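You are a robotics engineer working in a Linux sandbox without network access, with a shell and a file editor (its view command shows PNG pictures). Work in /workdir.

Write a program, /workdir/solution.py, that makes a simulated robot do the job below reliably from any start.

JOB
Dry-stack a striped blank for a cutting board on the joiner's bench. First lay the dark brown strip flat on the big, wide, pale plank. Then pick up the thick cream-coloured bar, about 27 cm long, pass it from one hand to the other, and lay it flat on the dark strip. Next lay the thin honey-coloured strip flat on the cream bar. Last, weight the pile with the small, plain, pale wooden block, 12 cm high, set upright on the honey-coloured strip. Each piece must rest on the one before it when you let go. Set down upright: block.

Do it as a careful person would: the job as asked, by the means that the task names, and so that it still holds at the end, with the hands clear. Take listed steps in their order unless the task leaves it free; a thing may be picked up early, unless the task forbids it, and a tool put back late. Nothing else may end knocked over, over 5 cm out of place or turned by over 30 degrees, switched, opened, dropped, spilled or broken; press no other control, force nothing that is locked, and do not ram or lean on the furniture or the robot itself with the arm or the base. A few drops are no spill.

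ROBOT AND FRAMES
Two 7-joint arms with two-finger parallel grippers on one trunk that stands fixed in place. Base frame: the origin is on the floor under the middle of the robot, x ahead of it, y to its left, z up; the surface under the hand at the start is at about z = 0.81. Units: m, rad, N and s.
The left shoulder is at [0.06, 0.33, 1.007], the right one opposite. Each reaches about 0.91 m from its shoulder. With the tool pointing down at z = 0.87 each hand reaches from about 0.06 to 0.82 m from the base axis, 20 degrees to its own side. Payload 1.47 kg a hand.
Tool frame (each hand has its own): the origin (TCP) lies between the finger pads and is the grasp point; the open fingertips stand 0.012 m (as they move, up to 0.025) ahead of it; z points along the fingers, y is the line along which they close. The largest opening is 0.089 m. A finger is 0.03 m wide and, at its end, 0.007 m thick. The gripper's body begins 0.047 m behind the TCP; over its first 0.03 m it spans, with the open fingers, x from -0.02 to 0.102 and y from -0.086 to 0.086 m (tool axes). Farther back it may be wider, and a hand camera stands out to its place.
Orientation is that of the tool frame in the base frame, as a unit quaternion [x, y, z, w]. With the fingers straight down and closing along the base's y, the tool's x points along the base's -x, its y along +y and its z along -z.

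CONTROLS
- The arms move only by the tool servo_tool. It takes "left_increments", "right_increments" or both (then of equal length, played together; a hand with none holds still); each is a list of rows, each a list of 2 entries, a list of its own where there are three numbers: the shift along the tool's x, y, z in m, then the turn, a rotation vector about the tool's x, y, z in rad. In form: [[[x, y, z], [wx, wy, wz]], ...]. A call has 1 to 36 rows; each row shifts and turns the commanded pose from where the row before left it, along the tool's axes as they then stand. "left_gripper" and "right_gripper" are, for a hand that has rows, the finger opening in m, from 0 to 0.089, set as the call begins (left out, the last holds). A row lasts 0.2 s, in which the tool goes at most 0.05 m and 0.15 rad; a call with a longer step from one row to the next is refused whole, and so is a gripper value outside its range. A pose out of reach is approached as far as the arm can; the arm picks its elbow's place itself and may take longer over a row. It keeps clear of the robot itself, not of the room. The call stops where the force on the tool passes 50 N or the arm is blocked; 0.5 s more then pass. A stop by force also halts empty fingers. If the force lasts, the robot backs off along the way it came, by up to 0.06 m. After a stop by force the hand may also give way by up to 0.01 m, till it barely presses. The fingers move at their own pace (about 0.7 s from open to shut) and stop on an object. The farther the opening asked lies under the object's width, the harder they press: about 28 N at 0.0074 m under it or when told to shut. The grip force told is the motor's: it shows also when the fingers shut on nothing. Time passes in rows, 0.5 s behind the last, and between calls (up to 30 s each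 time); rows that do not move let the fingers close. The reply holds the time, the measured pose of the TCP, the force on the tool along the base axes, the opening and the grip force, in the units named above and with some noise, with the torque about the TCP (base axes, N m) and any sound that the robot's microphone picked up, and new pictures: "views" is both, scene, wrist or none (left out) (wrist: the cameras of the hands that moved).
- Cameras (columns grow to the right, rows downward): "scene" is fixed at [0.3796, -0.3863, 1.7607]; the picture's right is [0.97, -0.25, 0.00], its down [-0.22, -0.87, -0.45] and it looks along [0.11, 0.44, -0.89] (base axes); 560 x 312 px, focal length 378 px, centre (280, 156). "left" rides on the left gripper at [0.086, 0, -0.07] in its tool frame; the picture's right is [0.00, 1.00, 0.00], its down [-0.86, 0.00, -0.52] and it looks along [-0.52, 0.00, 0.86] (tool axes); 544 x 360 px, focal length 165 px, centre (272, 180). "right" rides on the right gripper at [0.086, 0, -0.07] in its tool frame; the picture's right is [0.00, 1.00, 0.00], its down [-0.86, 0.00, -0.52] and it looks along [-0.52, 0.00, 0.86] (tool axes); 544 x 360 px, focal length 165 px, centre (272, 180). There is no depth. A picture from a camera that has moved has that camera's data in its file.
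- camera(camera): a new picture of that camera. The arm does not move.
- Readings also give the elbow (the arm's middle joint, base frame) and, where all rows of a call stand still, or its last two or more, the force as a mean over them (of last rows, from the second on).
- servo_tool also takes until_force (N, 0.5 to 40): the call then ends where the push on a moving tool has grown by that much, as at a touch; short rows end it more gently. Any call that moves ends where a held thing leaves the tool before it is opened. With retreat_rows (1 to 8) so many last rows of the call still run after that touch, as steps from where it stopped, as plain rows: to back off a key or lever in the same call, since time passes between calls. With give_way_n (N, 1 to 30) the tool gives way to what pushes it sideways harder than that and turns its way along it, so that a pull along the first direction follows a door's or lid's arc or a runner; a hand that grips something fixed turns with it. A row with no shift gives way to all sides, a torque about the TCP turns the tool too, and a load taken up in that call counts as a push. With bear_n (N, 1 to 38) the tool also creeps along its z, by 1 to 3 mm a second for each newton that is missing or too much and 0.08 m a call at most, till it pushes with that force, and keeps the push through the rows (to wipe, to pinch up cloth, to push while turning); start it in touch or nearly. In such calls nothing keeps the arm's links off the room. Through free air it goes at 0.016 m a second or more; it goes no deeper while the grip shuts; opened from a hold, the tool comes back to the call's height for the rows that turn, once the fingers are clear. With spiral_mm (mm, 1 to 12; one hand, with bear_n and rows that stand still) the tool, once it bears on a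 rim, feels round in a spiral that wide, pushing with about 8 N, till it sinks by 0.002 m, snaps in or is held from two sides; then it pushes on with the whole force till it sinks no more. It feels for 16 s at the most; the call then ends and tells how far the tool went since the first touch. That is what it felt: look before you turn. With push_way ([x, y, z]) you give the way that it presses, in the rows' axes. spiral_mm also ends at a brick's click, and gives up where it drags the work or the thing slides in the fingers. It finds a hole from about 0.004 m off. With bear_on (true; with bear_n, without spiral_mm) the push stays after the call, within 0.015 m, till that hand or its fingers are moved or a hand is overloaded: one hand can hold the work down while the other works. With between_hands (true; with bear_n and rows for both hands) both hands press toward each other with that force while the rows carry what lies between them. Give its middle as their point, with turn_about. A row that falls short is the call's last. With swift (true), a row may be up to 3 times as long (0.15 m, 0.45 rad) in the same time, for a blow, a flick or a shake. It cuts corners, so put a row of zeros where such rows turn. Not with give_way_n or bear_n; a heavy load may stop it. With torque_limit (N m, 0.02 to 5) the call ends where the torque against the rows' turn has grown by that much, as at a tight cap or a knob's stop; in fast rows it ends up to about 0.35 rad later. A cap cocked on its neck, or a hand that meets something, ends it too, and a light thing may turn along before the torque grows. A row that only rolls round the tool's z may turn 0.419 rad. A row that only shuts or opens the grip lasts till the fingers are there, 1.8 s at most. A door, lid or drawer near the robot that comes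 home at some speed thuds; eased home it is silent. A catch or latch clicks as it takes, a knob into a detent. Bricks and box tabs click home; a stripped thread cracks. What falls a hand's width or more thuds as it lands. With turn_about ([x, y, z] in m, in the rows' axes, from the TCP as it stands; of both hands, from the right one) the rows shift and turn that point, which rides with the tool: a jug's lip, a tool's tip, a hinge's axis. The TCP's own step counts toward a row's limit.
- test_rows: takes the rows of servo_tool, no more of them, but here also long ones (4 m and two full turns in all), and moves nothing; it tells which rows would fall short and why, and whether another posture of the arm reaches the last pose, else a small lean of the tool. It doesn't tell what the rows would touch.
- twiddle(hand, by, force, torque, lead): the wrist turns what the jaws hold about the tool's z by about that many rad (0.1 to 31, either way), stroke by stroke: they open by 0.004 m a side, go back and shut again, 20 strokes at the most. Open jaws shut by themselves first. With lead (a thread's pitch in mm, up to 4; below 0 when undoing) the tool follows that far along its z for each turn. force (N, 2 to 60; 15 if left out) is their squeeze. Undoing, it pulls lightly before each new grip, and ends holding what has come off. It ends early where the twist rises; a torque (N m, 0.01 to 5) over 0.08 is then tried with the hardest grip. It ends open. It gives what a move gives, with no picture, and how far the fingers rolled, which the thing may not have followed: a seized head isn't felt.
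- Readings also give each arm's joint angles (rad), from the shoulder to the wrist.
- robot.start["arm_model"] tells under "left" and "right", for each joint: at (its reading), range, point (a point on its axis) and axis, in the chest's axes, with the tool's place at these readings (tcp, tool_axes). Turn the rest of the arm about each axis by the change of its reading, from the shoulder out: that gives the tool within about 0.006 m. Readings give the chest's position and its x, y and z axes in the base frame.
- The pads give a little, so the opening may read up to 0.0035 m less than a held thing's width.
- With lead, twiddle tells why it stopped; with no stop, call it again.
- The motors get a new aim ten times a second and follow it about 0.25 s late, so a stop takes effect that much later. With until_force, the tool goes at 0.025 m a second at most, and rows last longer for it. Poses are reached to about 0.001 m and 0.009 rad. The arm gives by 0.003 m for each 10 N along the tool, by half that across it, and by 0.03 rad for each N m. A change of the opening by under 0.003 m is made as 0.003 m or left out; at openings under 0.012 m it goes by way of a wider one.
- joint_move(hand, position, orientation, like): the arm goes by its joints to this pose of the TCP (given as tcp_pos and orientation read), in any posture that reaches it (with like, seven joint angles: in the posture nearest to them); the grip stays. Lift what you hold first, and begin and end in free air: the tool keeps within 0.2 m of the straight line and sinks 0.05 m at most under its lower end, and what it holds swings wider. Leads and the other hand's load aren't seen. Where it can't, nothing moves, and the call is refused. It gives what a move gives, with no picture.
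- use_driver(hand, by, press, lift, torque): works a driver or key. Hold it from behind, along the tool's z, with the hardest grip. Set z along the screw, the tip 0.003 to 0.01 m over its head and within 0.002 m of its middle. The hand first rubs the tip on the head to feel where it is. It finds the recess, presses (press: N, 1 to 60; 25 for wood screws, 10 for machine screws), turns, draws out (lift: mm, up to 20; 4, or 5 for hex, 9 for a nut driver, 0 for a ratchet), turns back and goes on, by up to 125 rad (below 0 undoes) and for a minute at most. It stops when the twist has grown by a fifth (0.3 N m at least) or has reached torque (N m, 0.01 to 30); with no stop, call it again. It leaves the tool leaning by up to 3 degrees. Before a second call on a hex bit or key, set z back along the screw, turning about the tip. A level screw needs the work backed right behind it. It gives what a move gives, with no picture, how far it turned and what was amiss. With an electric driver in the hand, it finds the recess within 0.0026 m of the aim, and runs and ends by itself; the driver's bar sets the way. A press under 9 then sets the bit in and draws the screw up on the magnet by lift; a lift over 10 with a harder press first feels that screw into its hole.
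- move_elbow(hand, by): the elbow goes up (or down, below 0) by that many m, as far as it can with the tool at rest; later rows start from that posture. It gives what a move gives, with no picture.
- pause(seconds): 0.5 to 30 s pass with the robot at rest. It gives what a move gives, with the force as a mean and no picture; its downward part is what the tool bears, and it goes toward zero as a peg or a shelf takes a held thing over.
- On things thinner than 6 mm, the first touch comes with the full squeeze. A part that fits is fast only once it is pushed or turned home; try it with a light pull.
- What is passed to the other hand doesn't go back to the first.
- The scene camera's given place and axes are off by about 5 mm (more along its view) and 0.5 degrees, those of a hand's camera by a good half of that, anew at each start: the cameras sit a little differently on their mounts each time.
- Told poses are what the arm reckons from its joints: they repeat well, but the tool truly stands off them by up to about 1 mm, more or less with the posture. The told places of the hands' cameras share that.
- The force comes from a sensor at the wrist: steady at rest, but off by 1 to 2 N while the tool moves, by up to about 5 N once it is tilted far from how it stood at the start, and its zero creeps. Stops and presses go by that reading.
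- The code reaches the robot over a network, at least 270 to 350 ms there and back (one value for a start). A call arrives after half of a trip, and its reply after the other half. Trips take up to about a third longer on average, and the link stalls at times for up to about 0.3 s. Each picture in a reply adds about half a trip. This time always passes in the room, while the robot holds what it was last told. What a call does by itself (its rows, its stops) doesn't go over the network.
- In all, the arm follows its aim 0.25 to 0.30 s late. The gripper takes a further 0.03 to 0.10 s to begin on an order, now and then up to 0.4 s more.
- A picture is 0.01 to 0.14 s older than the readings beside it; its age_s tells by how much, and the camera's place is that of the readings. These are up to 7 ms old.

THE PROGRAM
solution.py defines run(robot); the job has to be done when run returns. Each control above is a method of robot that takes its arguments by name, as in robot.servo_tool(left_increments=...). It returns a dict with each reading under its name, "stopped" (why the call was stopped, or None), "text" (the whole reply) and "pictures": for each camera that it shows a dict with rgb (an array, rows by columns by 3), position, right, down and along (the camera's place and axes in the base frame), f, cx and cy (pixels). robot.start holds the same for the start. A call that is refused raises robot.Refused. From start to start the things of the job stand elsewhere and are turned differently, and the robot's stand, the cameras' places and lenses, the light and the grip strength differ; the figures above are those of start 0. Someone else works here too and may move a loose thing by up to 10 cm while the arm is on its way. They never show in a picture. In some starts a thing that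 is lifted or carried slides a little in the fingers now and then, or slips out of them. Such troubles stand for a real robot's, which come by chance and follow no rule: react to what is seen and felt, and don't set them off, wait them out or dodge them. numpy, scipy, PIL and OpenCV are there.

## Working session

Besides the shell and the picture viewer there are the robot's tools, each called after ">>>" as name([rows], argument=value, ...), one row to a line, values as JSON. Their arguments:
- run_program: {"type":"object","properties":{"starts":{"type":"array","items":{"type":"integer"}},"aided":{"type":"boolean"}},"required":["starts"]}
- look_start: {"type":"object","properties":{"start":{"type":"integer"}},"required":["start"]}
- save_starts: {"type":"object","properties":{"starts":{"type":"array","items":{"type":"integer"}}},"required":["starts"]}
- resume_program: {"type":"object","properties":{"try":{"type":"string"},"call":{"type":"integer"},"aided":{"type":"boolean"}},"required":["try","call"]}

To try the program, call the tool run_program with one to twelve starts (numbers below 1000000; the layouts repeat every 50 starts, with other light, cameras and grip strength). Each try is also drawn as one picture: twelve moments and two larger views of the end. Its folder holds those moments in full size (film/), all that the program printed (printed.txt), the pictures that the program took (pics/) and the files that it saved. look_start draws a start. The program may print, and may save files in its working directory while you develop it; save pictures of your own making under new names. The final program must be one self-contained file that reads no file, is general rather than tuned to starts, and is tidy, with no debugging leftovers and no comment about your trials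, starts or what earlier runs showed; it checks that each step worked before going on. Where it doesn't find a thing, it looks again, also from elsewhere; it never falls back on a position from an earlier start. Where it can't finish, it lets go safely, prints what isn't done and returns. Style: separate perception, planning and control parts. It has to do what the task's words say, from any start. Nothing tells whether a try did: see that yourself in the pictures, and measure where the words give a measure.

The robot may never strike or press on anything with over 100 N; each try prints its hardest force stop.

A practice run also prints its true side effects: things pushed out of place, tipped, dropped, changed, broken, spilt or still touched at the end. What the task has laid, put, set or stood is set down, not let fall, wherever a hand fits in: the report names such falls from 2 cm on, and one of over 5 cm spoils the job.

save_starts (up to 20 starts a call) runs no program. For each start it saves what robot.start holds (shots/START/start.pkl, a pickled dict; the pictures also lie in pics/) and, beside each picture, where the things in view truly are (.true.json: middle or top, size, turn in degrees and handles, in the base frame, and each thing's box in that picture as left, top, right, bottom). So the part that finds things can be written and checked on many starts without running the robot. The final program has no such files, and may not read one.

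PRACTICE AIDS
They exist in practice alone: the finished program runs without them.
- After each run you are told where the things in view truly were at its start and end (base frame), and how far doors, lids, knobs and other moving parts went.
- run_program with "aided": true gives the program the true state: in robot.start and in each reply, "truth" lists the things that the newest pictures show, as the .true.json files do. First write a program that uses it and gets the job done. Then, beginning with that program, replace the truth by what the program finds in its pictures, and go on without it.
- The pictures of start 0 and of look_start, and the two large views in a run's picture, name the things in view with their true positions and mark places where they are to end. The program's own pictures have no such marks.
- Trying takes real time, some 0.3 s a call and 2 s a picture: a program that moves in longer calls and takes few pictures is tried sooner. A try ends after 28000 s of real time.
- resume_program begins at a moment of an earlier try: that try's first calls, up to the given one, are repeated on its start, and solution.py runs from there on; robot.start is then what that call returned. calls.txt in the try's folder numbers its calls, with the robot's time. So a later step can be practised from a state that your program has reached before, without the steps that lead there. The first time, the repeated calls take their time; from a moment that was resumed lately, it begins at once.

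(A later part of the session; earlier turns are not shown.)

```bash
cd /workdir && cat src/30_planning.py
```

```text
# ======================================================================================
# Planning. Many ways to make a move are rehearsed on a model of the arm; the cheapest is taken.
# A cost near 1 means "close to something"; beyond HOPELESS a move is not made.
# ======================================================================================

HOPELESS = 25.0
LIFT = 0.026
CAMERA_GAZE = unit(np.array([-0.52, 0.0, 0.86]))
HOVER = 0.018               # a piece waits this far over its place for a last look

# A route: draw back to this x, rise by this much, step aside by this much, and whether to turn the long way round.
ROUTES = np.array(list(product((np.inf, 0.47), (0.0, 0.06, 0.13), (0.0,), (0, 1))))
DETOURS = np.array(list(product((0.54, 0.44), (0.0, 0.03, 0.08), (-0.2, -0.12, -0.05, 0.05, 0.12, 0.2), (0, 1))))


class Room:
    """What one arm has to keep clear of."""

    def __init__(self, clutter, boxes, robot_spheres):
        self.clutter, self.boxes, self.robot_spheres = clutter, list(boxes), np.array(robot_spheres)
        self.wall = max([WALL_X, *(box.corners[:, 0].max() + 0.02 for box in self.boxes)])

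    def without(self, piece):
        room = copy(self)
        room.boxes = [box for box in self.boxes if box.piece is not piece]
        return room

    def crowding(self, spheres, margin):
        """Cost of each set of spheres. A sphere wants room by its size, and `margin` at the least."""
        points, radii = spheres[..., :3], spheres[..., 3]
        x, z = points[..., 0], points[..., 2]
        solid = z - BENCH_Z
        for box in self.boxes:
            solid = np.minimum(solid, box.distance(points))
        tight = 1 - (solid - radii) / np.clip(0.6 * radii, margin, 0.03)
        rack = np.hypot(np.maximum(RACK_X - x, 0.0), np.maximum(RACK_Z - z, 0.0))
        tight = np.maximum(tight, 1 - (rack - radii) / 0.015)
        flat = np.float32(points.reshape(-1, 3))
        own = np.full(len(flat), np.inf)
        for *centre, radius in np.float32(self.robot_spheres):
            own = np.minimum(own, np.sqrt(((flat - centre) ** 2) @ np.ones(3, np.float32)) - radius)
        tight = np.maximum(tight, 1 - (own.reshape(x.shape) - radii) / 0.02).max(axis=-1, initial=0.0)
        near = (1 - (np.minimum(self.clutter.distance(points), self.wall - x) - radii) / 0.03).max(axis=-1, initial=0.0)
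        return 2 * tight ** 2 + 30 * np.maximum(tight - 1, 0.0) + 1.5 * near ** 3


def blend(starts, goals, turning, axis, long_way):
    """Rotations from starts to goals: the tool turns about `axis`, its own, while that axis swings over."""
    swing = swing_between((starts @ axis[..., None])[..., 0], (goals @ axis[..., None])[..., 0])
    twist = np.sum(turn_vector(transposed(starts) @ turn(-swing) @ goals) * axis, axis=-1)
    twist = (twist - long_way * 2 * np.pi * np.sign(twist))[:, None] * axis
    return turn(turning[:, None] * swing[:, None]) @ starts[:, None] @ turn(turning[:, None] * twist[:, None])


def straight_paths(starts, goals, steps=4):
    shares = np.linspace(0.0, 1.0, steps + 1)
    turns = turn_vector(transposed(starts[:, :3, :3]) @ goals[:, :3, :3])
    return pose_of(starts[:, None, :3, 3] + shares[:, None] * (goals - starts)[:, None, :3, 3],
                   starts[:, None, :3, :3] @ turn(shares[:, None] * turns[:, None]))


def route_paths(starts, goals, axis, routes):
    """Paths that rise and step aside at the far end, draw back from it, and cross over while turning."""
    limit, rise, aside, long_way = routes.T
    ends = np.stack([starts[:, :3, 3], goals[:, :3, 3]], axis=1)
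    raised = ends.copy()
    raised[..., 2] = np.maximum(ends[..., 2], (ends[..., 2].min(axis=1) + rise)[:, None])
    raised[np.arange(len(ends)), ends[..., 0].argmax(axis=1), 1] += aside
    drawn = raised.copy()
    drawn[..., 0] = np.minimum(raised[..., 0], limit[:, None])
    corners = np.stack([ends[:, 0], raised[:, 0], drawn[:, 0], drawn[:, 1], raised[:, 1], ends[:, 1]], axis=1)
    marks, steps = (0, 3, 7, 21, 25, 28), np.arange(29)
    weights = np.column_stack([np.interp(steps, marks, row) for row in np.eye(len(marks))])
    turning = np.interp(steps, marks[2:4], (0, 1))
    return pose_of(weights @ corners, blend(starts[:, :3, :3], goals[:, :3, :3], turning, axis, long_way))


class Rehearsal:
    """Many imagined copies of one arm, each making its own moves and summing their cost."""

    def __init__(self, arm, joints, pose, costs):
        self.arm, self.costs = arm, np.array(costs, float)
        self.joints = np.broadcast_to(joints, (len(costs), 7))
        self.poses = np.broadcast_to(pose, (len(costs), 4, 4))

    def take(self, index):
        return Rehearsal(self.arm, self.joints[index], self.poses[index], self.costs[index])

    def along(self, paths, room, bulk, margin):
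        """Follow the paths; `bulk` has for each copy the spheres of hand and load in the tool frame."""
        joints, strain = np.repeat(self.joints[:, None], paths.shape[1], axis=1), np.zeros(len(paths))
        for step in range(1, paths.shape[1]):
            live = self.costs + strain < HOPELESS
            joints[:, step] = joints[:, step - 1]
            if live.any():
                joints[live, step], miss = self.arm.follow(joints[live, step], paths[live, step])
                strain[live] = np.maximum(strain[live], self.arm.strain(joints[live, step]) + 100 * (miss > 0.002))
        self.costs = (self.costs + strain + 0.03 * np.abs(np.diff(joints, axis=1)).sum(axis=(1, 2))
                      + 0.5 * np.linalg.norm(np.diff(paths[..., :3, 3], axis=1), axis=2).sum(axis=1))
        live = self.costs < HOPELESS
        if live.any():
            spheres = np.concatenate([placed_spheres(paths[live, 1:], bulk[live, None]),
                                      self.arm.spheres(joints[live, 1:])], axis=2)
            crowding = room.crowding(spheres, margin)
            self.costs[live] += 0.7 * crowding.max(axis=1) + 0.3 * crowding.mean(axis=1)
        self.joints, self.poses = joints[:, -1], paths[:, -1]

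    def straight(self, goals, room, bulk, margin=0.003):
        self.along(straight_paths(self.poses, goals), room, bulk, margin)

    def travel(self, goals, room, bulk, axis=UP):
        """Go to the goals, each by its best route; the likeliest copies try detours too. Gives the paths."""
        before, axes = self.take(slice(None)), np.broadcast_to(axis, (len(goals), 3))
        self.joints, self.poses, self.costs = np.array(self.joints), goals, np.full(len(goals), np.inf)
        paths, chosen = np.zeros((len(goals), 29, 4, 4)), np.arange(len(goals))
        for routes in (ROUTES, DETOURS):
            index = np.repeat(chosen, len(routes))
            trials = before.take(index)
            tried = route_paths(trials.poses, goals[index], axes[index], np.tile(routes, (len(chosen), 1)))
            trials.along(tried, room, bulk[index], 0.018)
            best = trials.costs.reshape(len(chosen), -1).argmin(axis=1) + len(routes) * np.arange(len(chosen))
            best = best[trials.costs[best] <= self.costs[chosen]]
            self.joints[index[best]], self.costs[index[best]], paths[index[best]] = (
                trials.joints[best], trials.costs[best], tried[best])
            chosen = np.argsort(before.costs)[:4]
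            chosen = chosen[(before.costs[chosen] < self.costs.min() - 2.0)]
            if not len(chosen):
                break
        return paths


@dataclass(frozen=True, eq=False)
class Grasp:
    """A way to take a piece."""
    pose: np.ndarray            # of the tool, in the piece's frame
    width: float
    opening: float              # of the fingers as they come
    stand_off: float            # the hand comes and goes by a point this far back along its fingers
    cost: float

    def bulk(self, piece):
        """Spheres of the shut hand and of the piece in it, in the tool frame."""
        points = transform(inverse(self.pose), Box(piece, np.eye(4)).edge_points(0.035)[0])
        return np.concatenate([hand_spheres(self.width), np.pad(points, ((0, 0), (0, 1)))])


@dataclass(frozen=True, eq=False)
class Spot:
    """Where a piece is to end, and a pose beside and over that from which its support shows."""
    target: np.ndarray
    beside: np.ndarray
    cost: float


def grasp_options(box):
    """Grasps across each narrow level side, anywhere along the piece, at any lean, with the camera either way."""
    up = np.eye(3)[box.vertical] * np.sign(box.axes[2, box.vertical])
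    tall = box.half[box.vertical] > 0.04
    for closing in (0, 1):
        width = 2 * box.half[closing]
        if closing == box.vertical or width > WIDE_OPEN - 0.015:
            continue
        across = np.eye(3)[closing]
        along = np.cross(across, up)
        length, height = np.abs(along) @ box.half, box.half[box.vertical]
        offsets = [offset for offset in (0.0, 0.02, 0.035, 0.05, 0.065, 0.085) if offset < length - 0.03]
        leans = np.radians([0, 15, 30, 42, 54, 66, 78] if tall else [0, 12, 24, 34, 44, 52])
        for offset, lean, facing, stand_off, slack in product(
                {*offsets, *-np.array(offsets)}, {*leans, *-leans}, (1, -1), (0.12, 0.06), (0.011, 0.019, 0.034)):
            fingers = np.sin(lean) * along - np.cos(lean) * up
            lowest = 0.0025 - height + fingertip_depth(width) * np.cos(lean) + 0.015 * abs(np.sin(lean))
            position = offset * along + max(lowest, height - 0.033) * up
            if tall:
                position -= fingers * max(0.0, np.abs(fingers) @ box.half + fingers @ position - 0.032)
            rotation = np.column_stack([np.cross(facing * across, fingers), facing * across, fingers])
            opening = min(width + slack, WIDE_OPEN)
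            gaze = np.arccos(-up @ rotation @ CAMERA_GAZE)
            cost = (offset / 0.06) ** 2 + 0.35 * lean ** 2 + 0.006 / (opening - width) + 2 * max(gaze - 0.85, 0.0) ** 2
            yield Grasp(pose_of(position, rotation), width, opening, stand_off, cost + 0.05 / stand_off - 0.4)


def spots_on(support, box, shift=0.0):
    """The ways to set a piece on the middle of a support, or `shift` along it. Only the block may stand across."""
    axes = support.level_axes
    centre = (support.centre + shift * axes[:, 0]) * (1, 1, 0) + (support.top + box.half[2]) * UP
    spots = []
    for quarters, end_up, side in product(range(0, 4, 1 if box.piece is BLOCK else 2), (1, -1), (1, -1)):
        target = pose_of(centre, yaw_turn(quarters * np.pi / 2) @ axes * (1, end_up, end_up))
        if target[:3, 2] @ box.axes[:, 2] > -0.5:
            spots.append(Spot(target, shifted(target, side * 0.08 * axes[:, 1] + 0.045 * UP), 0.6 * (quarters % 2)))
    return spots


def intrusion(grasp, spot, hand):
    """How far a hand that offers a piece at this spot reaches into the other hand's half of it."""
    spheres = placed_spheres(grasp.pose, hand_spheres(grasp.opening))
    towards_other = -SIDE[hand] * np.sign(spot.target[1, 0])
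    return max(0.0, (towards_other * spheres[:, 0] + spheres[:, 3]).max() + 0.012)


def rehearse_put(rehearsal, room, piece, grasps, spots, offer=False):
    """Carry the pieces beside their spots and, unless they are to be offered, set them down. Gives the paths."""
    poses = np.array([grasp.pose for grasp in grasps])
    loaded = np.array([grasp.bulk(piece) for grasp in grasps])
    empty = np.array([hand_spheres(grasp.opening) for grasp in grasps])
    paths = rehearsal.travel(np.array([spot.beside for spot in spots]) @ poses, room, loaded, axis=poses[:, 2, :3])
    if not offer:
        targets = np.array([spot.target for spot in spots]) @ poses
        rehearsal.straight(shifted(targets, HOVER * UP), room, loaded, margin=0.008)
        rehearsal.straight(targets, room, empty)
    rehearsal.straight(backed(rehearsal.poses, [[grasp.stand_off] for grasp in grasps]), room, empty)
    return paths


@dataclass(frozen=True, eq=False)
class Plan:
    """A rehearsed move: its cost, its first path, and the grasp and spot that it was rehearsed with."""
    cost: float
    path: np.ndarray = None
    grasp: Grasp = None
    spot: Spot = None


def plan_travel(start, room, goal, opening):
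    rehearsal = start.take([0])
    path, = rehearsal.travel(goal[None], room, hand_spheres(opening)[None])
    return Plan(rehearsal.costs[0], path)


def plan_put(start, hand, room, piece, grasp, spots, offer=False):
    rehearsal = start.take([0] * len(spots))
    rehearsal.costs += [spot.cost + (300 * intrusion(grasp, spot, hand) if offer else 0.0) for spot in spots]
    paths = rehearse_put(rehearsal, room, piece, [grasp] * len(spots), spots, offer)
    best = rehearsal.costs.argmin()
    return Plan(rehearsal.costs[best], paths[best], grasp, spots[best])


def plan_pick(start, hand, room, later_room, box, spots, offer=False, lift=LIFT):
    """The best grasp for taking a piece to one of the spots, and the path to where the hand looks at it."""
    def at_a_glance(poses, room, bulk):
        wrists = np.linalg.norm(backed(poses, 0.247)[:, :3, 3] - start.arm.shoulder, axis=1)
        return room.crowding(placed_spheres(poses, bulk), 0.003) + 100 * ((wrists > 0.715) | (wrists < 0.15))

    grasps = list(grasp_options(box))
    poses = np.array([grasp.pose for grasp in grasps])
    bulk = np.array([hand_spheres(grasp.opening) for grasp in grasps])
    costs = np.array([[grasp.cost + spot.cost + (300 * intrusion(grasp, spot, hand) if offer else 0.0)
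                       for spot in spots] for grasp in grasps])
    stand_offs = backed(box.pose @ poses, [[grasp.stand_off] for grasp in grasps])
    guesses = costs + np.column_stack(
        [at_a_glance((spot.beside if offer else spot.target) @ poses, later_room, bulk) for spot in spots])
    guesses += (at_a_glance(box.pose @ poses, room, bulk) + at_a_glance(stand_offs, room, bulk))[:, None]
    by_opening = guesses.reshape(-1, 3, len(spots))
    by_opening[by_opening > by_opening.min(axis=1, keepdims=True)] = np.inf

    best = Plan(HOPELESS)
    for batch in np.array_split(np.argsort(guesses, axis=None), guesses.size // 16 + 1):
        if guesses.flat[batch[0]] > best.cost - 0.8:
            break
        which, where = np.unravel_index(batch, guesses.shape)
        rehearsal = start.take([0] * len(batch))
        rehearsal.costs += np.where(guesses.flat[batch] < HOPELESS, costs.flat[batch], np.inf)
        paths = rehearsal.travel(stand_offs[which], room, bulk[which])
        rehearsal.straight(box.pose @ poses[which], room, bulk[which])
        rehearsal.straight(shifted(rehearsal.poses, lift * UP), later_room, bulk[which])
        rehearse_put(rehearsal, later_room, box.piece, [grasps[k] for k in which], [spots[k] for k in where], offer)
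        k = rehearsal.costs.argmin()
        if rehearsal.costs[k] < best.cost:
            best = Plan(rehearsal.costs[k], paths[k], grasps[which[k]], spots[where[k]])
    return best
```

```bash
cd /workdir && cat src/40_control.py && cat -n src/50_job.py && cat dev_tail.py build.sh
```

```text
# ======================================================================================
# Control. Paths become rows for the servo; touches, grips and pictures are single calls.
# ======================================================================================

FREE_PACE, CARRY_PACE, CLOSE_PACE = 0.035, 0.025, 0.012     # metres a row; a row may turn four times that in radians
TOUCH_FORCE = 5.0
STILL = [[0.0, 0.0, 0.0], [0.0, 0.0, 0.0]]


def eased(path, pace):
    """Cut a path into calls, each a stack of poses, one for a row, that starts and ends slowly."""
    shifts = np.diff(path[:, :3, 3], axis=0)
    turns = turn_vector(transposed(path[:-1, :3, :3]) @ path[1:, :3, :3])
    efforts = np.maximum(np.linalg.norm(shifts, axis=1), np.linalg.norm(turns, axis=1) / 4) / pace + 1e-9
    marks = np.append(0.0, np.cumsum(efforts))
    calls = int(np.ceil(marks[-1] / 34))
    rows = int(np.ceil(marks[-1] / calls)) + 2
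    speeds = np.minimum(3, np.minimum(np.arange(1, rows + 1), np.arange(rows, 0, -1)))
    for call in range(calls):
        reached = (call + np.cumsum(speeds) / speeds.sum()) * marks[-1] / calls
        k = np.minimum(np.searchsorted(marks, reached) - 1, len(efforts) - 1)
        shares = ((reached - marks[k]) / efforts[k])[:, None]
        yield pose_of(path[k, :3, 3] + shares * shifts[k], path[k, :3, :3] @ turn(shares * turns[k]))


class Body:
    """The robot: its latest readings, and the moves that the job is made of."""

    def __init__(self, robot):
        self.robot, self.readings = robot, robot.start
        self.arms = {hand: Arm(hand, robot.start) for hand in HANDS}

    def pose(self, hand):
        return pose_of(self.readings[f"{hand}_tcp_pos"],
                       Rotation.from_quat(self.readings[f"{hand}_orientation"]).as_matrix())

    def joints(self, hand):
        return np.array(self.readings[f"{hand}_joint angles"])

    def opening(self, hand):
        return float(np.clip(self.readings[f"{hand}_opening"], 0.0, WIDE_OPEN))

    def spheres(self, hand):
        return np.concatenate([self.arms[hand].spheres(self.joints(hand)),
                               placed_spheres(self.pose(hand), hand_spheres(self.opening(hand)))])

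    def picture(self, hand):
        return self.robot.camera(camera=hand)["pictures"][hand]

    def follow(self, hand, path, pace, **options):
        """Move along a path; any stop or shortfall is trouble."""
        for poses in eased(path, pace):
            stopped = self._servo(hand, poses, **options)
            if stopped:
                raise Trouble(f"the {hand} hand was stopped: {stopped}")
            if np.linalg.norm(self.pose(hand)[:3, 3] - poses[-1, :3, 3]) > 0.006:
                raise Trouble(f"the {hand} hand fell short of its goal")

    def go(self, hand, goal, pace, **options):
        self.follow(hand, np.array([self.pose(hand), goal]), pace, **options)

    def feel_towards(self, hand, goal, pace):
        """Move straight towards a goal till something is touched. Tells whether something was."""
        return any(self._servo(hand, poses, until_force=TOUCH_FORCE)
                   for poses in eased(np.array([self.pose(hand), goal]), pace))

    def set_fingers(self, hand, opening):
        self._call(**{f"{hand}_increments": [STILL], f"{hand}_gripper": float(np.clip(opening, 0.0, WIDE_OPEN))})

    def holds(self, hand, width):
        return -0.005 < self.opening(hand) - width < 0.003

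    def _servo(self, hand, poses, **options):
        before = np.concatenate([self.pose(hand)[None], poses[:-1]])
        steps = inverse(before) @ poses
        rows = np.stack([steps[:, :3, 3], turn_vector(steps[:, :3, :3])], axis=1)
        return self._call(**{f"{hand}_increments": rows.tolist()}, **options)

    def _call(self, **arguments):
        try:
            self.readings = self.robot.servo_tool(**arguments)
        except self.robot.Refused as refusal:
            raise Trouble(f"a move was refused: {refusal}") from refusal
        return self.readings["stopped"]


     1	# ======================================================================================
     2	# The job. Each step starts and ends with both hands parked and is checked in fresh pictures.
     3	# ======================================================================================
     4	
     5	MAX_SETBACKS = 8
     6	SQUEEZE = 0.015             # the fingers are asked to shut this far under a piece's width
     7	TALLEST_CLUTTER = 0.14      # assumed everywhere until the bench has been surveyed
     8	
     9	# Poses of the left hand as position, then heading, lean and spin; the right hand's are their mirror images.
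    10	SURVEY = [((0.40, 0.27, 1.10), (0, 0, 15)), ((0.47, 0.26, 1.09), (0, 0, 15)), ((0.45, 0.19, 1.07), (0, 0, 15)),
    11	          ((0.50, 0.20, 1.04), (-15, 45, 180)), ((0.55, 0.19, 1.01), (-15, 45, 180)),
    12	          ((0.54, 0.12, 1.01), (-15, 45, 180))]
    13	PARK = {"left": ((0.36, 0.56, 1.10), (0, 0, 60)), "right": ((0.36, 0.38, 1.10), (0, 0, 50))}
    14	
    15	
    16	def station(hand, position, angles):
    17	    side = SIDE[hand]
    18	    return pose_of(np.multiply(position, (1, side, 1)), tool_rotation(*np.multiply(angles, (side, 1, side))))
    19	
    20	
    21	def rests_on(box, support):
    22	    """Whether a piece stands as it should, well within the top of its support."""
    23	    off = np.abs((box.centre - support.centre) @ support.axes)[:2]
    24	    ends_off = np.abs((box.corners - support.centre) @ support.axes[:, 1]).max()
    25	    return (box.tilt < 0.05 and abs(box.bottom - support.top) < 0.004
    26	            and (off < support.half[:2] * (0.6, 0.5)).all() and ends_off < support.half[1] + 0.03)
    27	
    28	
    29	class Job:
    30	    def __init__(self, robot):
    31	        self.body = Body(robot)
    32	        self.cameras = {hand: Camera() for hand in HANDS}
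    33	        self.clutter = Clutter(BENCH_Z + TALLEST_CLUTTER)
    34	        self.boxes = {}                 # where each piece that is not in a hand is believed to be
    35	        self.held = {}                  # for a hand that holds a piece, that piece and the grasp
    36	        self.laid = [PLANK]
    37	        self.receiver = None            # the hand to which the bar has been passed
    38	
    39	    # ---- looking
    40	
    41	    def look(self, *hands):
    42	        return [View(self.cameras[hand], self.body.picture(hand), self.body.pose(hand), self.body.opening(hand),
    43	                     self.body.spheres(OTHER[hand])) for hand in hands]
    44	
    45	    def in_hand(self, hand):
    46	        piece, grasp = self.held[hand]
    47	        return Box(piece, self.body.pose(hand) @ inverse(grasp.pose))
    48	
    49	    def others(self, piece):
    50	        boxes = [*self.boxes.values(), *(self.in_hand(hand) for hand in self.held)]
    51	        return [box for box in boxes if box.piece is not piece]
    52	
    53	    def survey(self):
    54	        views = []
    55	        for hand in HANDS:
    56	            for position, angles in SURVEY:
    57	                plan = self.plan_travel(hand, station(hand, position, angles))
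    58	                if plan.cost < 8.0:
    59	                    self.body.follow(hand, plan.path, FREE_PACE, **{f"{hand}_gripper": WIDE_OPEN})
    60	                    views += self.look(hand)
    61	            self.park(hand)
    62	        return views
    63	
    64	    def take_stock(self):
    65	        """Survey the bench and learn anew where everything is."""
    66	        views = self.survey()
    67	        if not self.boxes:
    68	            found = find_pieces(views, list(self.cameras.values()))
    69	            self.clutter = Clutter.seen_in(views, found)
    70	            self.boxes = {box.piece: box for box in found}
    71	            return
    72	        while len(self.laid) > 1 and not self.pile_stands(views):
    73	            self.laid.pop()
    74	        for piece in (PLANK, *PILE[:len(self.laid) - 1:-1]):
    75	            if not self.sight(piece, views):
    76	                box, evidence = find_fallen(piece, views, self.others(piece))
    77	                if not evidence.convincing:
    78	                    raise Trouble(f"the {piece.name} was not found")
    79	                self.boxes[piece] = box
    80	
    81	    def sight(self, piece, views):
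    82	        """Update a resting piece from pictures. Tells whether they showed it."""
    83	        box, evidence = relocate(self.boxes[piece], views, self.others(piece))
    84	        if evidence.convincing:
    85	            self.boxes[piece] = box
    86	        return evidence.convincing
    87	
    88	    def pile_stands(self, views):
    89	        """Update the pile, which goes with the plank, and tell whether its top piece rests as it should."""
    90	        before = self.boxes[PLANK]
    91	        if self.sight(PLANK, views) and gap_between(before, self.boxes[PLANK]) > 0.015:
    92	            half_turn = yaw_turn(np.pi * (before.axes[:, 0] @ self.boxes[PLANK].axes[:, 0] < 0))
    93	            push = self.boxes[PLANK].pose @ pose_of(rotation=half_turn) @ inverse(before.pose)
    94	            self.boxes.update({piece: Box(piece, push @ self.boxes[piece].pose) for piece in self.laid[1:]})
    95	        if len(self.laid) == 1:
    96	            return True
    97	        below, top = self.laid[-2:]
    98	        return self.sight(top, views) and rests_on(self.boxes[top], self.boxes[below])
    99	
   100	    def check_grip(self, hand, views):
   101	        """Make sure that the hand still has its piece, and learn how that lies in the fingers."""
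   102	        piece, grasp = self.held[hand]
   103	        if not self.body.holds(hand, grasp.width):
   104	            raise Trouble(f"the {piece.name} left the {hand} hand")
   105	        tool = self.body.pose(hand)
   106	        freedom = IN_THE_JAWS @ np.kron(np.eye(2), tool[:3, :3].T)
   107	        box, = fit_edges([self.in_hand(hand)], views, freedom, self.others(piece))
   108	        if weigh(box, views, self.others(piece)).convincing:
   109	            self.held[hand] = piece, replace(grasp, pose=inverse(box.pose) @ tool)
   110	
   111	    # ---- planning
   112	
   113	    def rehearsal(self, hand):
   114	        return Rehearsal(self.body.arms[hand], self.body.joints(hand), self.body.pose(hand), [0.0])
   115	
   116	    def room(self, hand, other_arm=True):
   117	        columns = [sphere for arm in self.body.arms.values() for sphere in arm.column]
   118	        return Room(self.clutter, [*self.boxes.values(), *(self.in_hand(holder) for holder in self.held if holder != hand)],
   119	                    [*columns, *(self.body.spheres(OTHER[hand]) if other_arm else [])])
   120	
   121	    def plan_travel(self, hand, goal):
   122	        return plan_travel(self.rehearsal(hand), self.room(hand), goal, WIDE_OPEN)
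   123	
   124	    def spots(self, box):
   125	        support = self.boxes[self.laid[-1]]
   126	        shift = 0.0
   127	        if support.piece is PLANK:
   128	            shift = -np.sign(support.axes[1, 0]) * np.clip(support.centre[1] - 0.18, 0.0, 0.12)
   129	        return spots_on(support, box, shift)
   130	
   131	    # ---- moving
   132	
   133	    def park(self, hand):
   134	        plan = self.plan_travel(hand, station(hand, *PARK[hand]))
   135	        if plan.cost > HOPELESS:
   136	            raise Trouble(f"the {hand} hand has no clear way out")
   137	        self.body.follow(hand, plan.path, FREE_PACE, **{f"{hand}_gripper": WIDE_OPEN})
   138	
   139	    def close_in(self, hand, grasp, locate):
   140	        """Come down the fingers' way onto a grasp, looking again on the way. Tells whether the piece stayed put."""
   141	        expected = self.body.pose(hand) @ inverse(backed(grasp.pose, STAND_OFF))
   142	        for distance in (0.055, 0.0, None):
   143	            box = locate(self.look(hand))
   144	            if gap_between(box, box.at(expected)) > {0.055: 0.015, 0.0: 0.008, None: 0.006}[distance]:
   145	                if distance != 0.055:
   146	                    self.body.go(hand, backed(expected @ grasp.pose, STAND_OFF), CLOSE_PACE)
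   147	                return False
   148	            expected = box.pose
   149	            if distance:
   150	                self.body.go(hand, backed(expected @ grasp.pose, distance), CLOSE_PACE, **{f"{hand}_gripper": grasp.opening})
   151	            elif distance == 0.0 and self.body.feel_towards(hand, expected @ grasp.pose, 0.004):
   152	                raise Trouble(f"the {hand} hand touched something on its way to the {box.piece.name}")
   153	        return True
   154	
   155	    def grip(self, hand, box, grasp):
   156	        self.body.set_fingers(hand, grasp.width - SQUEEZE)
   157	        if not self.body.holds(hand, grasp.width):
   158	            raise Trouble(f"the {hand} hand missed the {box.piece.name}")
   159	        self.held[hand] = box.piece, replace(grasp, pose=inverse(box.pose) @ self.body.pose(hand))
   160	
   161	    def release(self, hand):
   162	        _, grasp = self.held.pop(hand)
   163	        self.body.set_fingers(hand, grasp.width + 0.022)
   164	        self.body.go(hand, backed(self.body.pose(hand), STAND_OFF), CLOSE_PACE)
   165	
   166	    def pick(self, piece, hands, offer=False):
   167	        """Take a piece with whichever of the hands does it best, and lift it. Gives that hand."""
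   168	        def locate(views):
   169	            if not self.sight(piece, views):
   170	                raise Trouble(f"the {piece.name} is not where it was")
   171	            return self.boxes[piece]
   172	
   173	        for _ in range(4):
   174	            plans = {hand: plan_pick(self.rehearsal(hand), hand, self.room(hand), self.room(hand).without(piece),
   175	                                     self.boxes[piece], self.spots(self.boxes[piece]), offer) for hand in hands}
   176	            hand = min(plans, key=lambda name: plans[name].cost)
   177	            plan = plans[hand]
   178	            if plan.cost >= HOPELESS:
   179	                raise Trouble(f"there is no clear way to take the {piece.name}")
   180	            self.body.follow(hand, plan.path, FREE_PACE)
   181	            if self.close_in(hand, plan.grasp, locate):
   182	                self.grip(hand, self.boxes[piece], plan.grasp)
   183	                del self.boxes[piece]
   184	                self.body.go(hand, shifted(self.body.pose(hand), LIFT * UP), CLOSE_PACE / 2)
   185	                self.check_grip(hand, self.look(hand))
   186	                return hand
   187	            self.park(hand)
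   188	        raise Trouble(f"the {piece.name} does not keep still")
   189	
   190	    def carry(self, hand, offer=False):
   191	        """Bring the held piece beside its place on the pile."""
   192	        piece, grasp = self.held[hand]
   193	        plan = plan_put(self.rehearsal(hand), hand, self.room(hand), piece, grasp, self.spots(self.in_hand(hand)), offer)
   194	        if plan.cost >= HOPELESS:
   195	            raise Trouble(f"there is no clear way to carry the {piece.name}")
   196	        self.body.follow(hand, plan.path, CARRY_PACE)
   197	
   198	    def pass_over(self, giver):
   199	        """Let the other hand take the piece in the air, then take the first hand away."""
   200	        taker, (piece, _) = OTHER[giver], self.held[giver]
   201	
   202	        def locate(views):
   203	            self.check_grip(giver, views + self.look(giver))
   204	            return self.in_hand(giver)
   205	
   206	        for _ in range(3):
   207	            box = locate([])
   208	            plan = plan_pick(self.rehearsal(taker), taker, self.room(taker), self.room(taker, False).without(piece),
   209	                             box, self.spots(box), lift=0.0)
   210	            if plan.cost >= HOPELESS:
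   211	                raise Trouble(f"the {taker} hand has no clear way to the {piece.name}")
   212	            self.body.follow(taker, plan.path, FREE_PACE)
   213	            if self.close_in(taker, plan.grasp, locate):
   214	                self.grip(taker, self.in_hand(giver), plan.grasp)
   215	                self.receiver = taker
   216	                self.release(giver)
   217	                self.park(giver)
   218	                self.check_grip(taker, self.look(taker))
   219	                return taker
   220	        raise Trouble(f"the {piece.name} does not keep still")
   221	
   222	    def put(self, hand):
   223	        """Set the held piece down on the pile, by sight and then by touch."""
   224	        piece = self.held[hand][0]
   225	
   226	        def aim():
   227	            grasp, now = self.held[hand][1], self.in_hand(hand)
   228	            spot = max(self.spots(now), key=lambda spot: np.trace(spot.target[:3, :3].T @ now.axes))
   229	            return spot.target @ grasp.pose
   230	
   231	        for _ in range(3):
   232	            self.carry(hand)
   233	            expected = aim()
   234	            views = self.look(*HANDS)
   235	            self.check_grip(hand, views)
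   236	            if not self.pile_stands(views):
   237	                raise Trouble("the pile is not as it was")
   238	            if np.linalg.norm((aim() - expected)[:3, 3]) > 0.02:
   239	                continue
   240	            self.body.go(hand, shifted(aim(), HOVER * UP), CLOSE_PACE)
   241	            self.check_grip(hand, self.look(hand))
   242	            self.body.go(hand, shifted(aim(), 0.006 * UP), CLOSE_PACE / 2)
   243	            if not self.body.feel_towards(hand, shifted(aim(), -0.008 * UP), 0.0012):
   244	                raise Trouble(f"the {piece.name} met no support")
   245	            self.boxes[piece] = settled(self.in_hand(hand), self.others(piece))
   246	            self.release(hand)
   247	            return
   248	        raise Trouble("the pile does not keep still")
   249	
   250	    def lay(self, piece):
   251	        if piece is BAR and self.receiver is None:
   252	            giver = self.pick(piece, HANDS, offer=True)
   253	            self.carry(giver, offer=True)
   254	            hand = self.pass_over(giver)
   255	        else:
   256	            hand = self.pick(piece, [self.receiver] if piece is BAR else HANDS)
   257	        self.put(hand)
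   258	        self.laid.append(piece)
   259	        views = self.look(hand)
   260	        self.park(hand)
   261	        if not self.pile_stands(views + self.look(*HANDS)):
   262	            raise Trouble(f"the {piece.name} does not rest as it should")
   263	
   264	    def let_go(self):
   265	        """Whatever went wrong: set down what is held, free the fingers, and park."""
   266	        for hand in HANDS:
   267	            if hand in self.held:
   268	                piece, grasp = self.held[hand]
   269	                if self.body.holds(hand, grasp.width):
   270	                    box = self.in_hand(hand)
   271	                    self.body.feel_towards(hand, shifted(self.body.pose(hand), (BENCH_Z - 0.005 - box.bottom) * UP), 0.003)
   272	                self.boxes[piece] = settled(self.in_hand(hand), self.others(piece))
   273	                self.release(hand)
   274	            elif self.body.pose(hand)[2, 3] < BENCH_Z + 0.17:
   275	                self.body.set_fingers(hand, self.body.opening(hand) + 0.02)
   276	                self.body.go(hand, backed(self.body.pose(hand), 0.07), CLOSE_PACE)
   277	        for hand in HANDS:
   278	            self.park(hand)
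   279	
   280	    def run(self):
   281	        for _ in range(MAX_SETBACKS):
   282	            try:
   283	                self.take_stock()
   284	                while len(self.laid) < len(PILE):
   285	                    self.lay(PILE[len(self.laid)])
   286	                    print(f"The {self.laid[-1].name} is laid.")
   287	                return
   288	            except Trouble as trouble:
   289	                print(f"Setback: {trouble}.")
   290	            try:
   291	                self.let_go()
   292	            except Trouble as trouble:
   293	                print(f"Setback while letting go: {trouble}.")
   294	        print("Not done:", ", ".join(piece.name for piece in PILE[len(self.laid):]) or "the last check")
   295	
   296	
   297	def run(robot):
   298	    Job(robot).run()


# ---- development logging (not part of the final program)
import pickle as _pk, time as _time, traceback as _tb
_NAMES={'maple plank':PLANK,'walnut strip':WALNUT,'maple offcut':BAR,'oak strip':OAK,'beech block':BLOCK}
class _Log:
    def __init__(s,robot):
        s.r=robot;s.start=robot.start;s.Refused=robot.Refused;s.L=[('start',{},robot.start)];s.truth={};s.f=open('dev.txt','w');s.note(robot.start)
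    def note(s,r):
        for t in r.get('truth') or []:
            if t['name'] in _NAMES: s.truth[_NAMES[t['name']]]=t
    def say(s,*a): print(len(s.L)-1,*a,file=s.f,flush=True)
    def __getattr__(s,name):
        def call(**k):
            r=getattr(s.r,name)(**k);s.L.append((name,k,r));s.note(r)
            if name=='servo_tool':
                h='left' if 'left_increments' in k else 'right'
                s.say(' .',h[0],len(k[h+'_increments']),{a:b for a,b in k.items() if 'incr' not in a} or '',np.round(r[h+'_tcp_pos'],3),'F',np.round(r[h+'_contact_force'],1),'op %.4f %.0fN'%(r[h+'_opening'],r[h+'_grasp_force']),'t%.0f'%r['time_s'],r['stopped'] or '',r.get('sound') or '')
            return r
        return call
    def err(s,b):
        t=s.truth.get(b.piece)
        if not t: return str(np.round(b.centre,3))
        a=np.degrees(np.arctan2(b.axes[1,0],b.axes[0,0]))-t['yaw']-(90 if b.piece is BLOCK else 0)
        return 'err(%.1f %.1f %.1f | %.1f) tilt %.1f/%s'%(*((b.centre-t['centre'])*1e3),(a+90)%180-90,np.degrees(b.tilt),t.get('tilt'))
def _describe(g,box):
    f=(box.pose@g.pose);lean=np.degrees(np.arccos(min(1,-f[2,2])))
    return 'w%.0f+%.0f off%+.0f lean%.0f cam%s'%(g.width*1e3,(g.opening-g.width)*1e3,g.pose[0,3]*1e3,lean,'T' if f[2,0]>.01 else 'U' if f[2,0]<-.01 else '-')
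def _wrap(name,report,owner=None):
    old=getattr(owner,name) if owner else globals()[name]
    def new(*a,**k):
        t=_time.process_time();r=old(*a,**k);text=report(r,*a,**k)
        if text: _log.say(name,text,'[%.1fs]'%(_time.process_time()-t))
        return r
    setattr(owner,name,new) if owner else globals().__setitem__(name,new)
_ev=lambda e:'e%.2f t%.2f s%.2f =%.2f'%(e.edges,e.tint,e.seen,e.score)
_wrap('find_pieces',lambda r,v,c:'; '.join(_log.err(b)+' '+_ev(weigh(b,v,[o for o in r if o is not b])) for b in r))
_wrap('relocate',lambda r,b,v,o,*a,**k:'%s %dv moved %.1f %s %s'%(b.piece.name,len(v),gap_between(b,r[0])*1e3,_log.err(r[0]),_ev(r[1])))
_wrap('find_fallen',lambda r,p,v,o:'%s %s %s'%(p.name,_log.err(r[0]),_ev(r[1])))
_wrap('plan_pick',lambda r,s,h,ro,la,b,*a,**k:'%s %s %.1f %s'%(b.piece.name,h,r.cost,r.grasp and _describe(r.grasp,b)))
_wrap('plan_put',lambda r,*a,**k:'%.1f'%r.cost)
_wrap('plan_travel',lambda r,*a,**k:r.cost>1.5 and '%.1f'%r.cost)
_wrap('check_grip',lambda r,j,h,v:v and '%s %s %s'%(h,_log.err(j.in_hand(h)),_ev(weigh(j.in_hand(h),v,j.others(j.held[h][0])))),Job)
def run(robot):
    global _log
    _log=_Log(robot)
    try: Job(_log).run()
    except Exception: _log.say(_tb.format_exc());raise
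    finally:
        _log.say('cpu %.0f'%_time.process_time())
        for _,_,r in _log.L:
            for p in r.get('pictures',{}).values(): p['rgb']=cv2.imencode('.png',np.ascontiguousarray(p['rgb']))[1]
        _pk.dump(_log.L,open('log.pkl','wb'))
#!/bin/sh
cd /workdir; cat src/*.py > solution.py
[ "$1" = final ] || cat dev_tail.py >> solution.py
python3 -c "import ast;ast.parse(open('solution.py').read())" && wc -l solution.py
```

```bash
cd /workdir && ls && cat devlib.py sim.py dry.sh dry40.sh why.py show.py t_find.py && ls runs runs/006_start0 runs/006_start16
```

```text
all_src.py
build.sh
carve.pkl
carve.py
col.py
dev_tail.py
devlib.py
dry.sh
dry40.sh
env.sh
explib.py
fake0.py
kin0.py
mont.py
ov.py
pics
rack.py
runs
s1.txt
s2.txt
shots
show.py
sim.py
solution.py
src
start0
t_cl.py
t_col.py
t_d.py
t_find.py
t_find1.py
t_st.py
tab.py
tab2.py
v
why.py
import glob,pickle,importlib,types,sys,numpy as np,cv2
from scipy.spatial.transform import Rotation
def load():
    m=types.ModuleType('S');sys.modules['S']=m
    src=''.join(open(f).read() for f in sorted(glob.glob('/workdir/src/*.py')))
    open('/workdir/all_src.py','w').write(src)
    exec(compile(src,'/workdir/all_src.py','exec'),m.__dict__);return m
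S=load()
NAMES={'maple plank':S.PLANK,'walnut strip':S.WALNUT,'maple offcut':S.BAR,'oak strip':S.OAK,'beech block':S.BLOCK}
def true_boxes(things):
    o={}
    for t in things:
        if t['name'] in NAMES:
            p=NAMES[t['name']];o[p]=S.Box(p,S.pose_of(t['centre'],S.yaw_turn(np.radians(t['yaw']+(90 if p is S.BLOCK else 0)))))
    return o
def tool(r,h): return S.pose_of(r[h+'_tcp_pos'],Rotation.from_quat(r[h+'_orientation']).as_matrix())
def views_of(L,start=True):
    st=L[0][1];arms={h:S.Arm(h,st) for h in S.HANDS};cams={h:S.Camera() for h in S.HANDS};V=[]
    for tag,r in L[0 if start else 1:]:
        for h in S.HANDS:
            if h in r.get('pictures',{}):
                o=S.OTHER[h]
                sp=np.concatenate([arms[o].spheres(np.array(r[o+'_joint angles'])),S.placed_spheres(tool(r,o),S.hand_spheres(r[o+'_opening']))])
                v=S.View(cams[h],r['pictures'][h],tool(r,h),r[h+'_opening'],sp);v.rgb=r['pictures'][h]['rgb'];v.hand=h;V.append(v)
    return V,cams
def draw(v,boxes,k=1.0,mask=True,others=True):
    im=cv2.resize(v.rgb[:,:,::-1].copy(),None,fx=k,fy=k,interpolation=cv2.INTER_CUBIC)
    if mask:
        c,_=cv2.findContours(cv2.resize((v.clear>.5).astype(np.uint8),im.shape[1::-1]),cv2.RETR_LIST,cv2.CHAIN_APPROX_SIMPLE);cv2.drawContours(im,c,-1,(255,100,0),1)
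    for b in boxes:
        o=S.Outline.of(b,v,[x for x in boxes if x is not b and x.piece is not b.piece])
        for u in v.project(S.transform(b.pose,o.local))[0]: cv2.circle(im,tuple(np.round(((u+.5)*k-.5)*16).astype(int)),12,(0,255,0),-1,cv2.LINE_AA,4)
    return im
def err(b,t):
    a=np.degrees(np.arctan2(b.axes[1,0],b.axes[0,0])-np.arctan2(t.axes[1,0],t.axes[0,0]));a=(a+90)%180-90
    return '(%5.1f %5.1f %4.1f)'%(*((b.centre-t.centre)[:2]*1e3),a)

def fitted(n,pat='runs/005_start%d'):
    L=pickle.load(open(pat%n+'/log.pkl','rb'));V,cams=views_of(L,False)
    P,M,W=pickle.load(open(pat%n+'/fit.pkl','rb'))
    for c,m,w in zip(cams.values(),M,W): c.mount=m;c.white=w
    return L,V,[S.Box(p,x) for p,x in zip(S.PILE,P)]
def draw_map(Hm,things,k=4):
    im=cv2.applyColorMap(np.uint8(np.clip((Hm-S.BENCH_Z)/0.2*255,0,255)),cv2.COLORMAP_JET)*(Hm>0)[...,None].astype(np.uint8)
    im=cv2.resize(im,None,fx=k,fy=k,interpolation=cv2.INTER_NEAREST)
    for t in things:
        if 'size' not in t or t['centre'][2]>1.1 or t['centre'][2]<0.8: continue
        c=np.array([[a*t['size'][0]/2,b*t['size'][1]/2,0] for a,b in ((-1,-1),(-1,1),(1,1),(1,-1))])@S.yaw_turn(np.radians(t['yaw'])).T+t['centre']
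        cv2.polylines(im,[np.int32((c-S.Clutter.CORNER)[:,[1,0]]/0.01*k)],True,(255,255,255),1)
    return np.ascontiguousarray(im[::-1,::-1])
def load_log(run):
    L=pickle.load(open(f'runs/{run}/log.pkl','rb'))
    for _,_,r in L:
        for p in r.get('pictures',{}).values():
            if p['rgb'].ndim<3: p['rgb']=cv2.imdecode(p['rgb'],1)
    return L
def log_views(L):
    """index -> View, plus cameras; each view has .truth (boxes) and .state"""
    st=L[0][2];arms={h:S.Arm(h,st) for h in S.HANDS};cams={h:S.Camera() for h in S.HANDS};V={};r=st
    for i,(name,k,rep) in enumerate(L):
        if name=='servo_tool': r=rep
        if name=='camera':
            h=k['camera'];o=S.OTHER[h]
            V[i]=(lambda h=h,o=o,r=r,rep=rep:_mk(cams,arms,h,o,r,rep))
    return V,cams
def _mk(cams,arms,h,o,r,rep):
    sp=np.concatenate([arms[o].spheres(np.array(r[o+'_joint angles'])),S.placed_spheres(tool(r,o),S.hand_spheres(r[o+'_opening']))])
    v=S.View(cams[h],rep['pictures'][h],tool(r,h),min(r[h+'_opening'],.089),sp);v.rgb=rep['pictures'][h]['rgb'];v.hand=h;v.state=r;v.things=rep.get('truth') or [];v.truth=true_boxes(v.things);return v
"""Kinematic dry run of the job with true boxes instead of perception."""
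from devlib import *
import json,time,os
def things_of(n):
    T={}
    for f in glob.glob(f'shots/{n}/pics/*.true.json'):
        for t in json.load(open(f))['things']: T[t['name']]=t
    return T
def model_clutter(n):
    f=f'runs/005_start{n}/clutter.pkl'
    if os.path.exists(f):
        H=pickle.load(open(f,'rb'));return np.where(H>1.1,0,H)
    T=things_of(n);c=S.Clutter.cells()[:,:,0,:2];H=np.zeros(c.shape[:2])
    m=np.array(T['joiner mallet']['centre'][:2]) if 'joiner mallet' in T else np.array([.48,-.4])
    def put(ctr,size,yaw,top):
        l=np.abs((c-ctr)@S.yaw_turn(np.radians(yaw))[:2,:2]);H[(l<np.array(size)/2+.004).all(-1)]=top
    put(m,(.26,.03),0,.86);put(m+(.09,0),(.08,.085),0,.94);put(m+(.08,-.074),(.08,.05),0,.94)
    put(m+(.176,.696),(.161,.085),-75,.94);put(m+(.136,.891),(.09,.09),0,.94);put(m+(.296,.106),(.25,.13),-94,.88)
    return H
class Fake:
    class Refused(Exception): pass
    def __init__(s,n):
        s.start=pickle.load(open(f'shots/{n}/start.pkl','rb'));s.st=dict(s.start);s.arms={h:S.Arm(h,s.start) for h in S.HANDS};s.rows=0;s.calls=0
    def servo_tool(s,until_force=None,**k):
        st=dict(s.st);st['stopped']=None;s.calls+=1
        for h in S.HANDS:
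            q=np.array(st[h+'_joint angles'])[None];P=s.arms[h].tool_pose(q)[0]
            rows=k.get(h+'_increments',[]);assert len(rows)<=36
            for a,w in rows:
                assert np.linalg.norm(a)<=.05 and np.linalg.norm(w)<=.15
                P=P@S.pose_of(a,S.turn(w));q,e=s.arms[h].follow(q,P[None]);s.rows+=1
                if until_force and s.job.held.get(h):
                    p,g=s.job.held[h];b=S.Box(p,P@S.inverse(g.pose))
                    if b.bottom<S.settled(b,s.job.others(p)).bottom: st['stopped']='touch';break
            P=s.arms[h].tool_pose(q)[0]
            st[h+'_joint angles']=q[0];st[h+'_tcp_pos']=P[:3,3];st[h+'_orientation']=Rotation.from_matrix(P[:3,:3]).as_quat()
            if h+'_gripper' in k:
                g=k[h+'_gripper'];st[h+'_opening']=g+S.SQUEEZE if g<st[h+'_opening']-0.02 and len(rows)==1 else g
        s.st=st;return st
def describe(g,box):
    f=(box.pose@g.pose);lean=np.degrees(np.arccos(min(1,-f[2,2])));off=g.pose[0,3]
    return 'w%.0f+%.0f off%+.0f lean%.0f hd%.0f cam%s'%(g.width*1e3,(g.opening-g.width)*1e3,off*1e3,lean,np.degrees(np.arctan2(f[1,2],f[0,2])) if lean>1 else np.degrees(np.arctan2(f[1,0],f[0,0])),'T' if f[2,0]>.01 else 'U' if f[2,0]<-.01 else '-')
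class Dry(S.Job):
    def look(s,*h): return []
    def sight(s,p,v): return True
    def check_grip(s,h,v): pass
    def take_stock(s):
        if s.boxes: raise SystemError
        s.survey();s.boxes=s.tb;s.clutter=S.Clutter(s.H)
OUT=[]
pp=S.plan_pick
def plan_pick(start,hand,room,later,box,spots,*a,**k):
    t0=time.time();p=pp(start,hand,room,later,box,spots,*a,**k)
    OUT.append((box.piece.name,hand,p.cost,p.grasp and describe(p.grasp,box),time.time()-t0));return p
S.plan_pick=plan_pick
def dry(n,mod=None):
    f=Fake(n);j=f.job=Dry(f);j.tb=true_boxes(things_of(n).values());j.H=model_clutter(n);OUT.clear();t0=time.time()
    if len(j.tb)<5: print(n,'missing');return
    if mod: mod(j)
    S.print=lambda *a: None if 'is laid' in a[0] else print('   ',*a)
    try: j.run()
    except SystemError: pass
    best={}
    for i,(nm,h,c,d,t) in enumerate(OUT):
        key=nm+('2' if nm=='cream bar' and i>3 else '')
        if key not in best or c<best[key][0]: best[key]=(c,h,d)
    print(n,'%.0fs'%(time.time()-t0),'|'.join('%s %.1f %s'%(h[0],c,d) for c,h,d in best.values()),flush=True)
    return j
if __name__=='__main__':
    for n in map(int,sys.argv[1:]): j=dry(n)
    if len(sys.argv)==2: print(*OUT,sep='\n');print(j.body.robot.rows,j.body.robot.calls,[j.body.joints(h).round(2) for h in S.HANDS])
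. ./env.sh; n=$#; h=$(( (n+1)/2 )); A=$(echo "$@" | cut -d' ' -f1-$h); B=$(echo "$@" | cut -d' ' -f$((h+1))-)
python3 sim.py $A > s1.txt 2>&1 &  python3 sim.py $B > s2.txt 2>&1; wait; cat s1.txt s2.txt
bash dry.sh "$@" | awk -F'|' '/Setback|missing|Error/{print;next}{split($1,a," ");o=a[1]" "a[2];for(i=1;i<=NF;i++){split($i,b," ");k=(i==1)?2:0;c=b[k+2];o=o" | "((c>2.5)?$i:b[k+1]" "c)};print o}'
from sim import *
from mont import mont
np.set_printoptions(precision=2,suppress=True,linewidth=200)
def clear(room,sp):
    p,r=sp[...,:3],sp[...,3];x,z=p[...,0],p[...,2]
    D={'bench':z-.81,'rack':np.hypot(np.maximum(S.RACK_X-x,0),np.maximum(S.RACK_Z-z,0)),'clut':room.clutter.distance(p),'wall':room.wall-x}
    for b in room.boxes: D[b.piece.name[:5]]=b.distance(p)
    D['own']=(np.linalg.norm(p[...,None,:]-room.robot_spheres[:,:3],axis=-1)-room.robot_spheres[:,3]).min(-1)
    o=[]
    for k,d in D.items():
        d=d-r;lim=np.where(r<.006,.001,.008) if k not in('clut','wall') else .008
        if (d<lim).any(): i=np.unravel_index(np.argmin(np.where(d<lim,d,9)),d.shape);o.append('%s %.0f(s%d)'%(k,d[i]*1e3,i[-1]))
    return ' '.join(o)
oa=S.Rehearsal.along;REC=[]
def along(s,paths,room,bulk,margin):
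    j0,c0=s.joints,s.costs.copy();oa(s,paths,room,bulk,margin)
    if REC is not None and WATCH:
        k=np.argmin(s.costs);q=j0[k][None];J=[]
        for P in paths[k,1:]: q,e=s.arm.follow(q,P[None]);J.append(q[0])
        J=np.array(J);sp=np.concatenate([S.placed_spheres(paths[k,1:],bulk[k][None]),s.arm.spheres(J)],1)
        REC.append(sp);print('     leg %.1f strain %.1f'%(s.costs[k]-c0[k],s.arm.strain(J).max()),clear(room,sp))
WATCH=False
S.Rehearsal.along=along
def picture(j,sp):
    k=5;im=draw_map(j.clutter.heights,[],k)[::-1,::-1].copy();im//=2
    f=lambda p:np.int32((p-S.Clutter.CORNER)[...,[1,0]]/.01*k)
    for b in j.boxes.values(): cv2.polylines(im,[cv2.convexHull(f(b.corners))],True,(255,255,255),1)
    for s in sp if sp is not None else []:
        if s[2]-s[3]<.97: cv2.circle(im,tuple(f(s[:3]).tolist()),int(s[3]/.01*k),(0,255,0),1)
    return np.ascontiguousarray(im[::-1,::-1][:330,150:640])
if __name__=='__main__':
  T=[]
  for a in sys.argv[1:]:
    n=int(a[:-1]);piece={'o':S.OAK,'b':S.BLOCK}[a[-1]]
    f=Fake(n);j=f.job=Dry(f);j.tb=true_boxes(things_of(n).values());j.H=model_clutter(n);j.take_stock()
    for p in S.PILE[1:S.PILE.index(piece)]: j.boxes[p]=S.Box(p,j.spots(j.boxes[p])[0].target);j.laid.append(p)
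    S.HOPELESS=60;box=j.boxes[piece];sp=None;bc=99
    for h in S.HANDS:
        WATCH=False;room=j.room(h);p=pp(j.rehearsal(h),h,room,room.without(piece),box,j.spots(box));print(a,h,'%.1f'%p.cost,p.grasp and describe(p.grasp,box)+' own %.1f'%p.grasp.cost)
        if p.grasp:
            og=S.grasp_options;S.grasp_options=lambda b:[p.grasp]*3;WATCH=True;REC.clear()
            try: pp(j.rehearsal(h),h,room,room.without(piece),box,[p.spot])
            finally: S.grasp_options=og
            if p.cost<bc: bc=p.cost;sp=REC[1][-1]
    T.append(picture(j,sp))
  mont(T,'v/a.png',3,1,labels=sys.argv[1:])
from devlib import *
from mont import mont
T=[];N=[]
for a in sys.argv[2:]:
    if '_' in a: L=load_log(a);continue
    T.append(list(L[int(a)][2]['pictures'].values())[0]['rgb'][...,::-1].copy());N.append(a)
mont(T,'v/a.png',3 if len(T)>4 else 2,float(sys.argv[1]),labels=N)
from devlib import *
import time
for f in sorted(glob.glob(sys.argv[1] if len(sys.argv)>1 else 'runs/005_*/log.pkl')):
    L=pickle.load(open(f,'rb'));tb=true_boxes([t for _,r in L for t in r['truth']])
    t0=time.time();V,cams=views_of(L,False)
    fit=S.find_pieces(V,list(cams.values()))
    print(f[9:16],*[err(b,tb[b.piece])+' %.2f %.2f'%(S.weigh(b,V,[x for x in fit if x is not b]).edges,S.weigh(b,V,[x for x in fit if x is not b]).tint) for b in fit],'%.1fs'%(time.time()-t0))
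    pickle.dump(([b.pose for b in fit],[c.mount for c in cams.values()],[c.white for c in cams.values()]),open(f.replace('log.pkl','fit.pkl'),'wb'))
runs:
003_start2
004_start35
005_start0
005_start10
005_start15
005_start2
005_start21
005_start25
005_start27
005_start28
005_start30
005_start38
005_start5
005_start7
006_start0
006_start16

runs/006_start0:
calls.txt
dev.txt
film
film.png
log.pkl
pics
printed.txt
solution.py

runs/006_start16:
calls.txt
dev.txt
film
film.png
log.pkl
pics
printed.txt
solution.py
```

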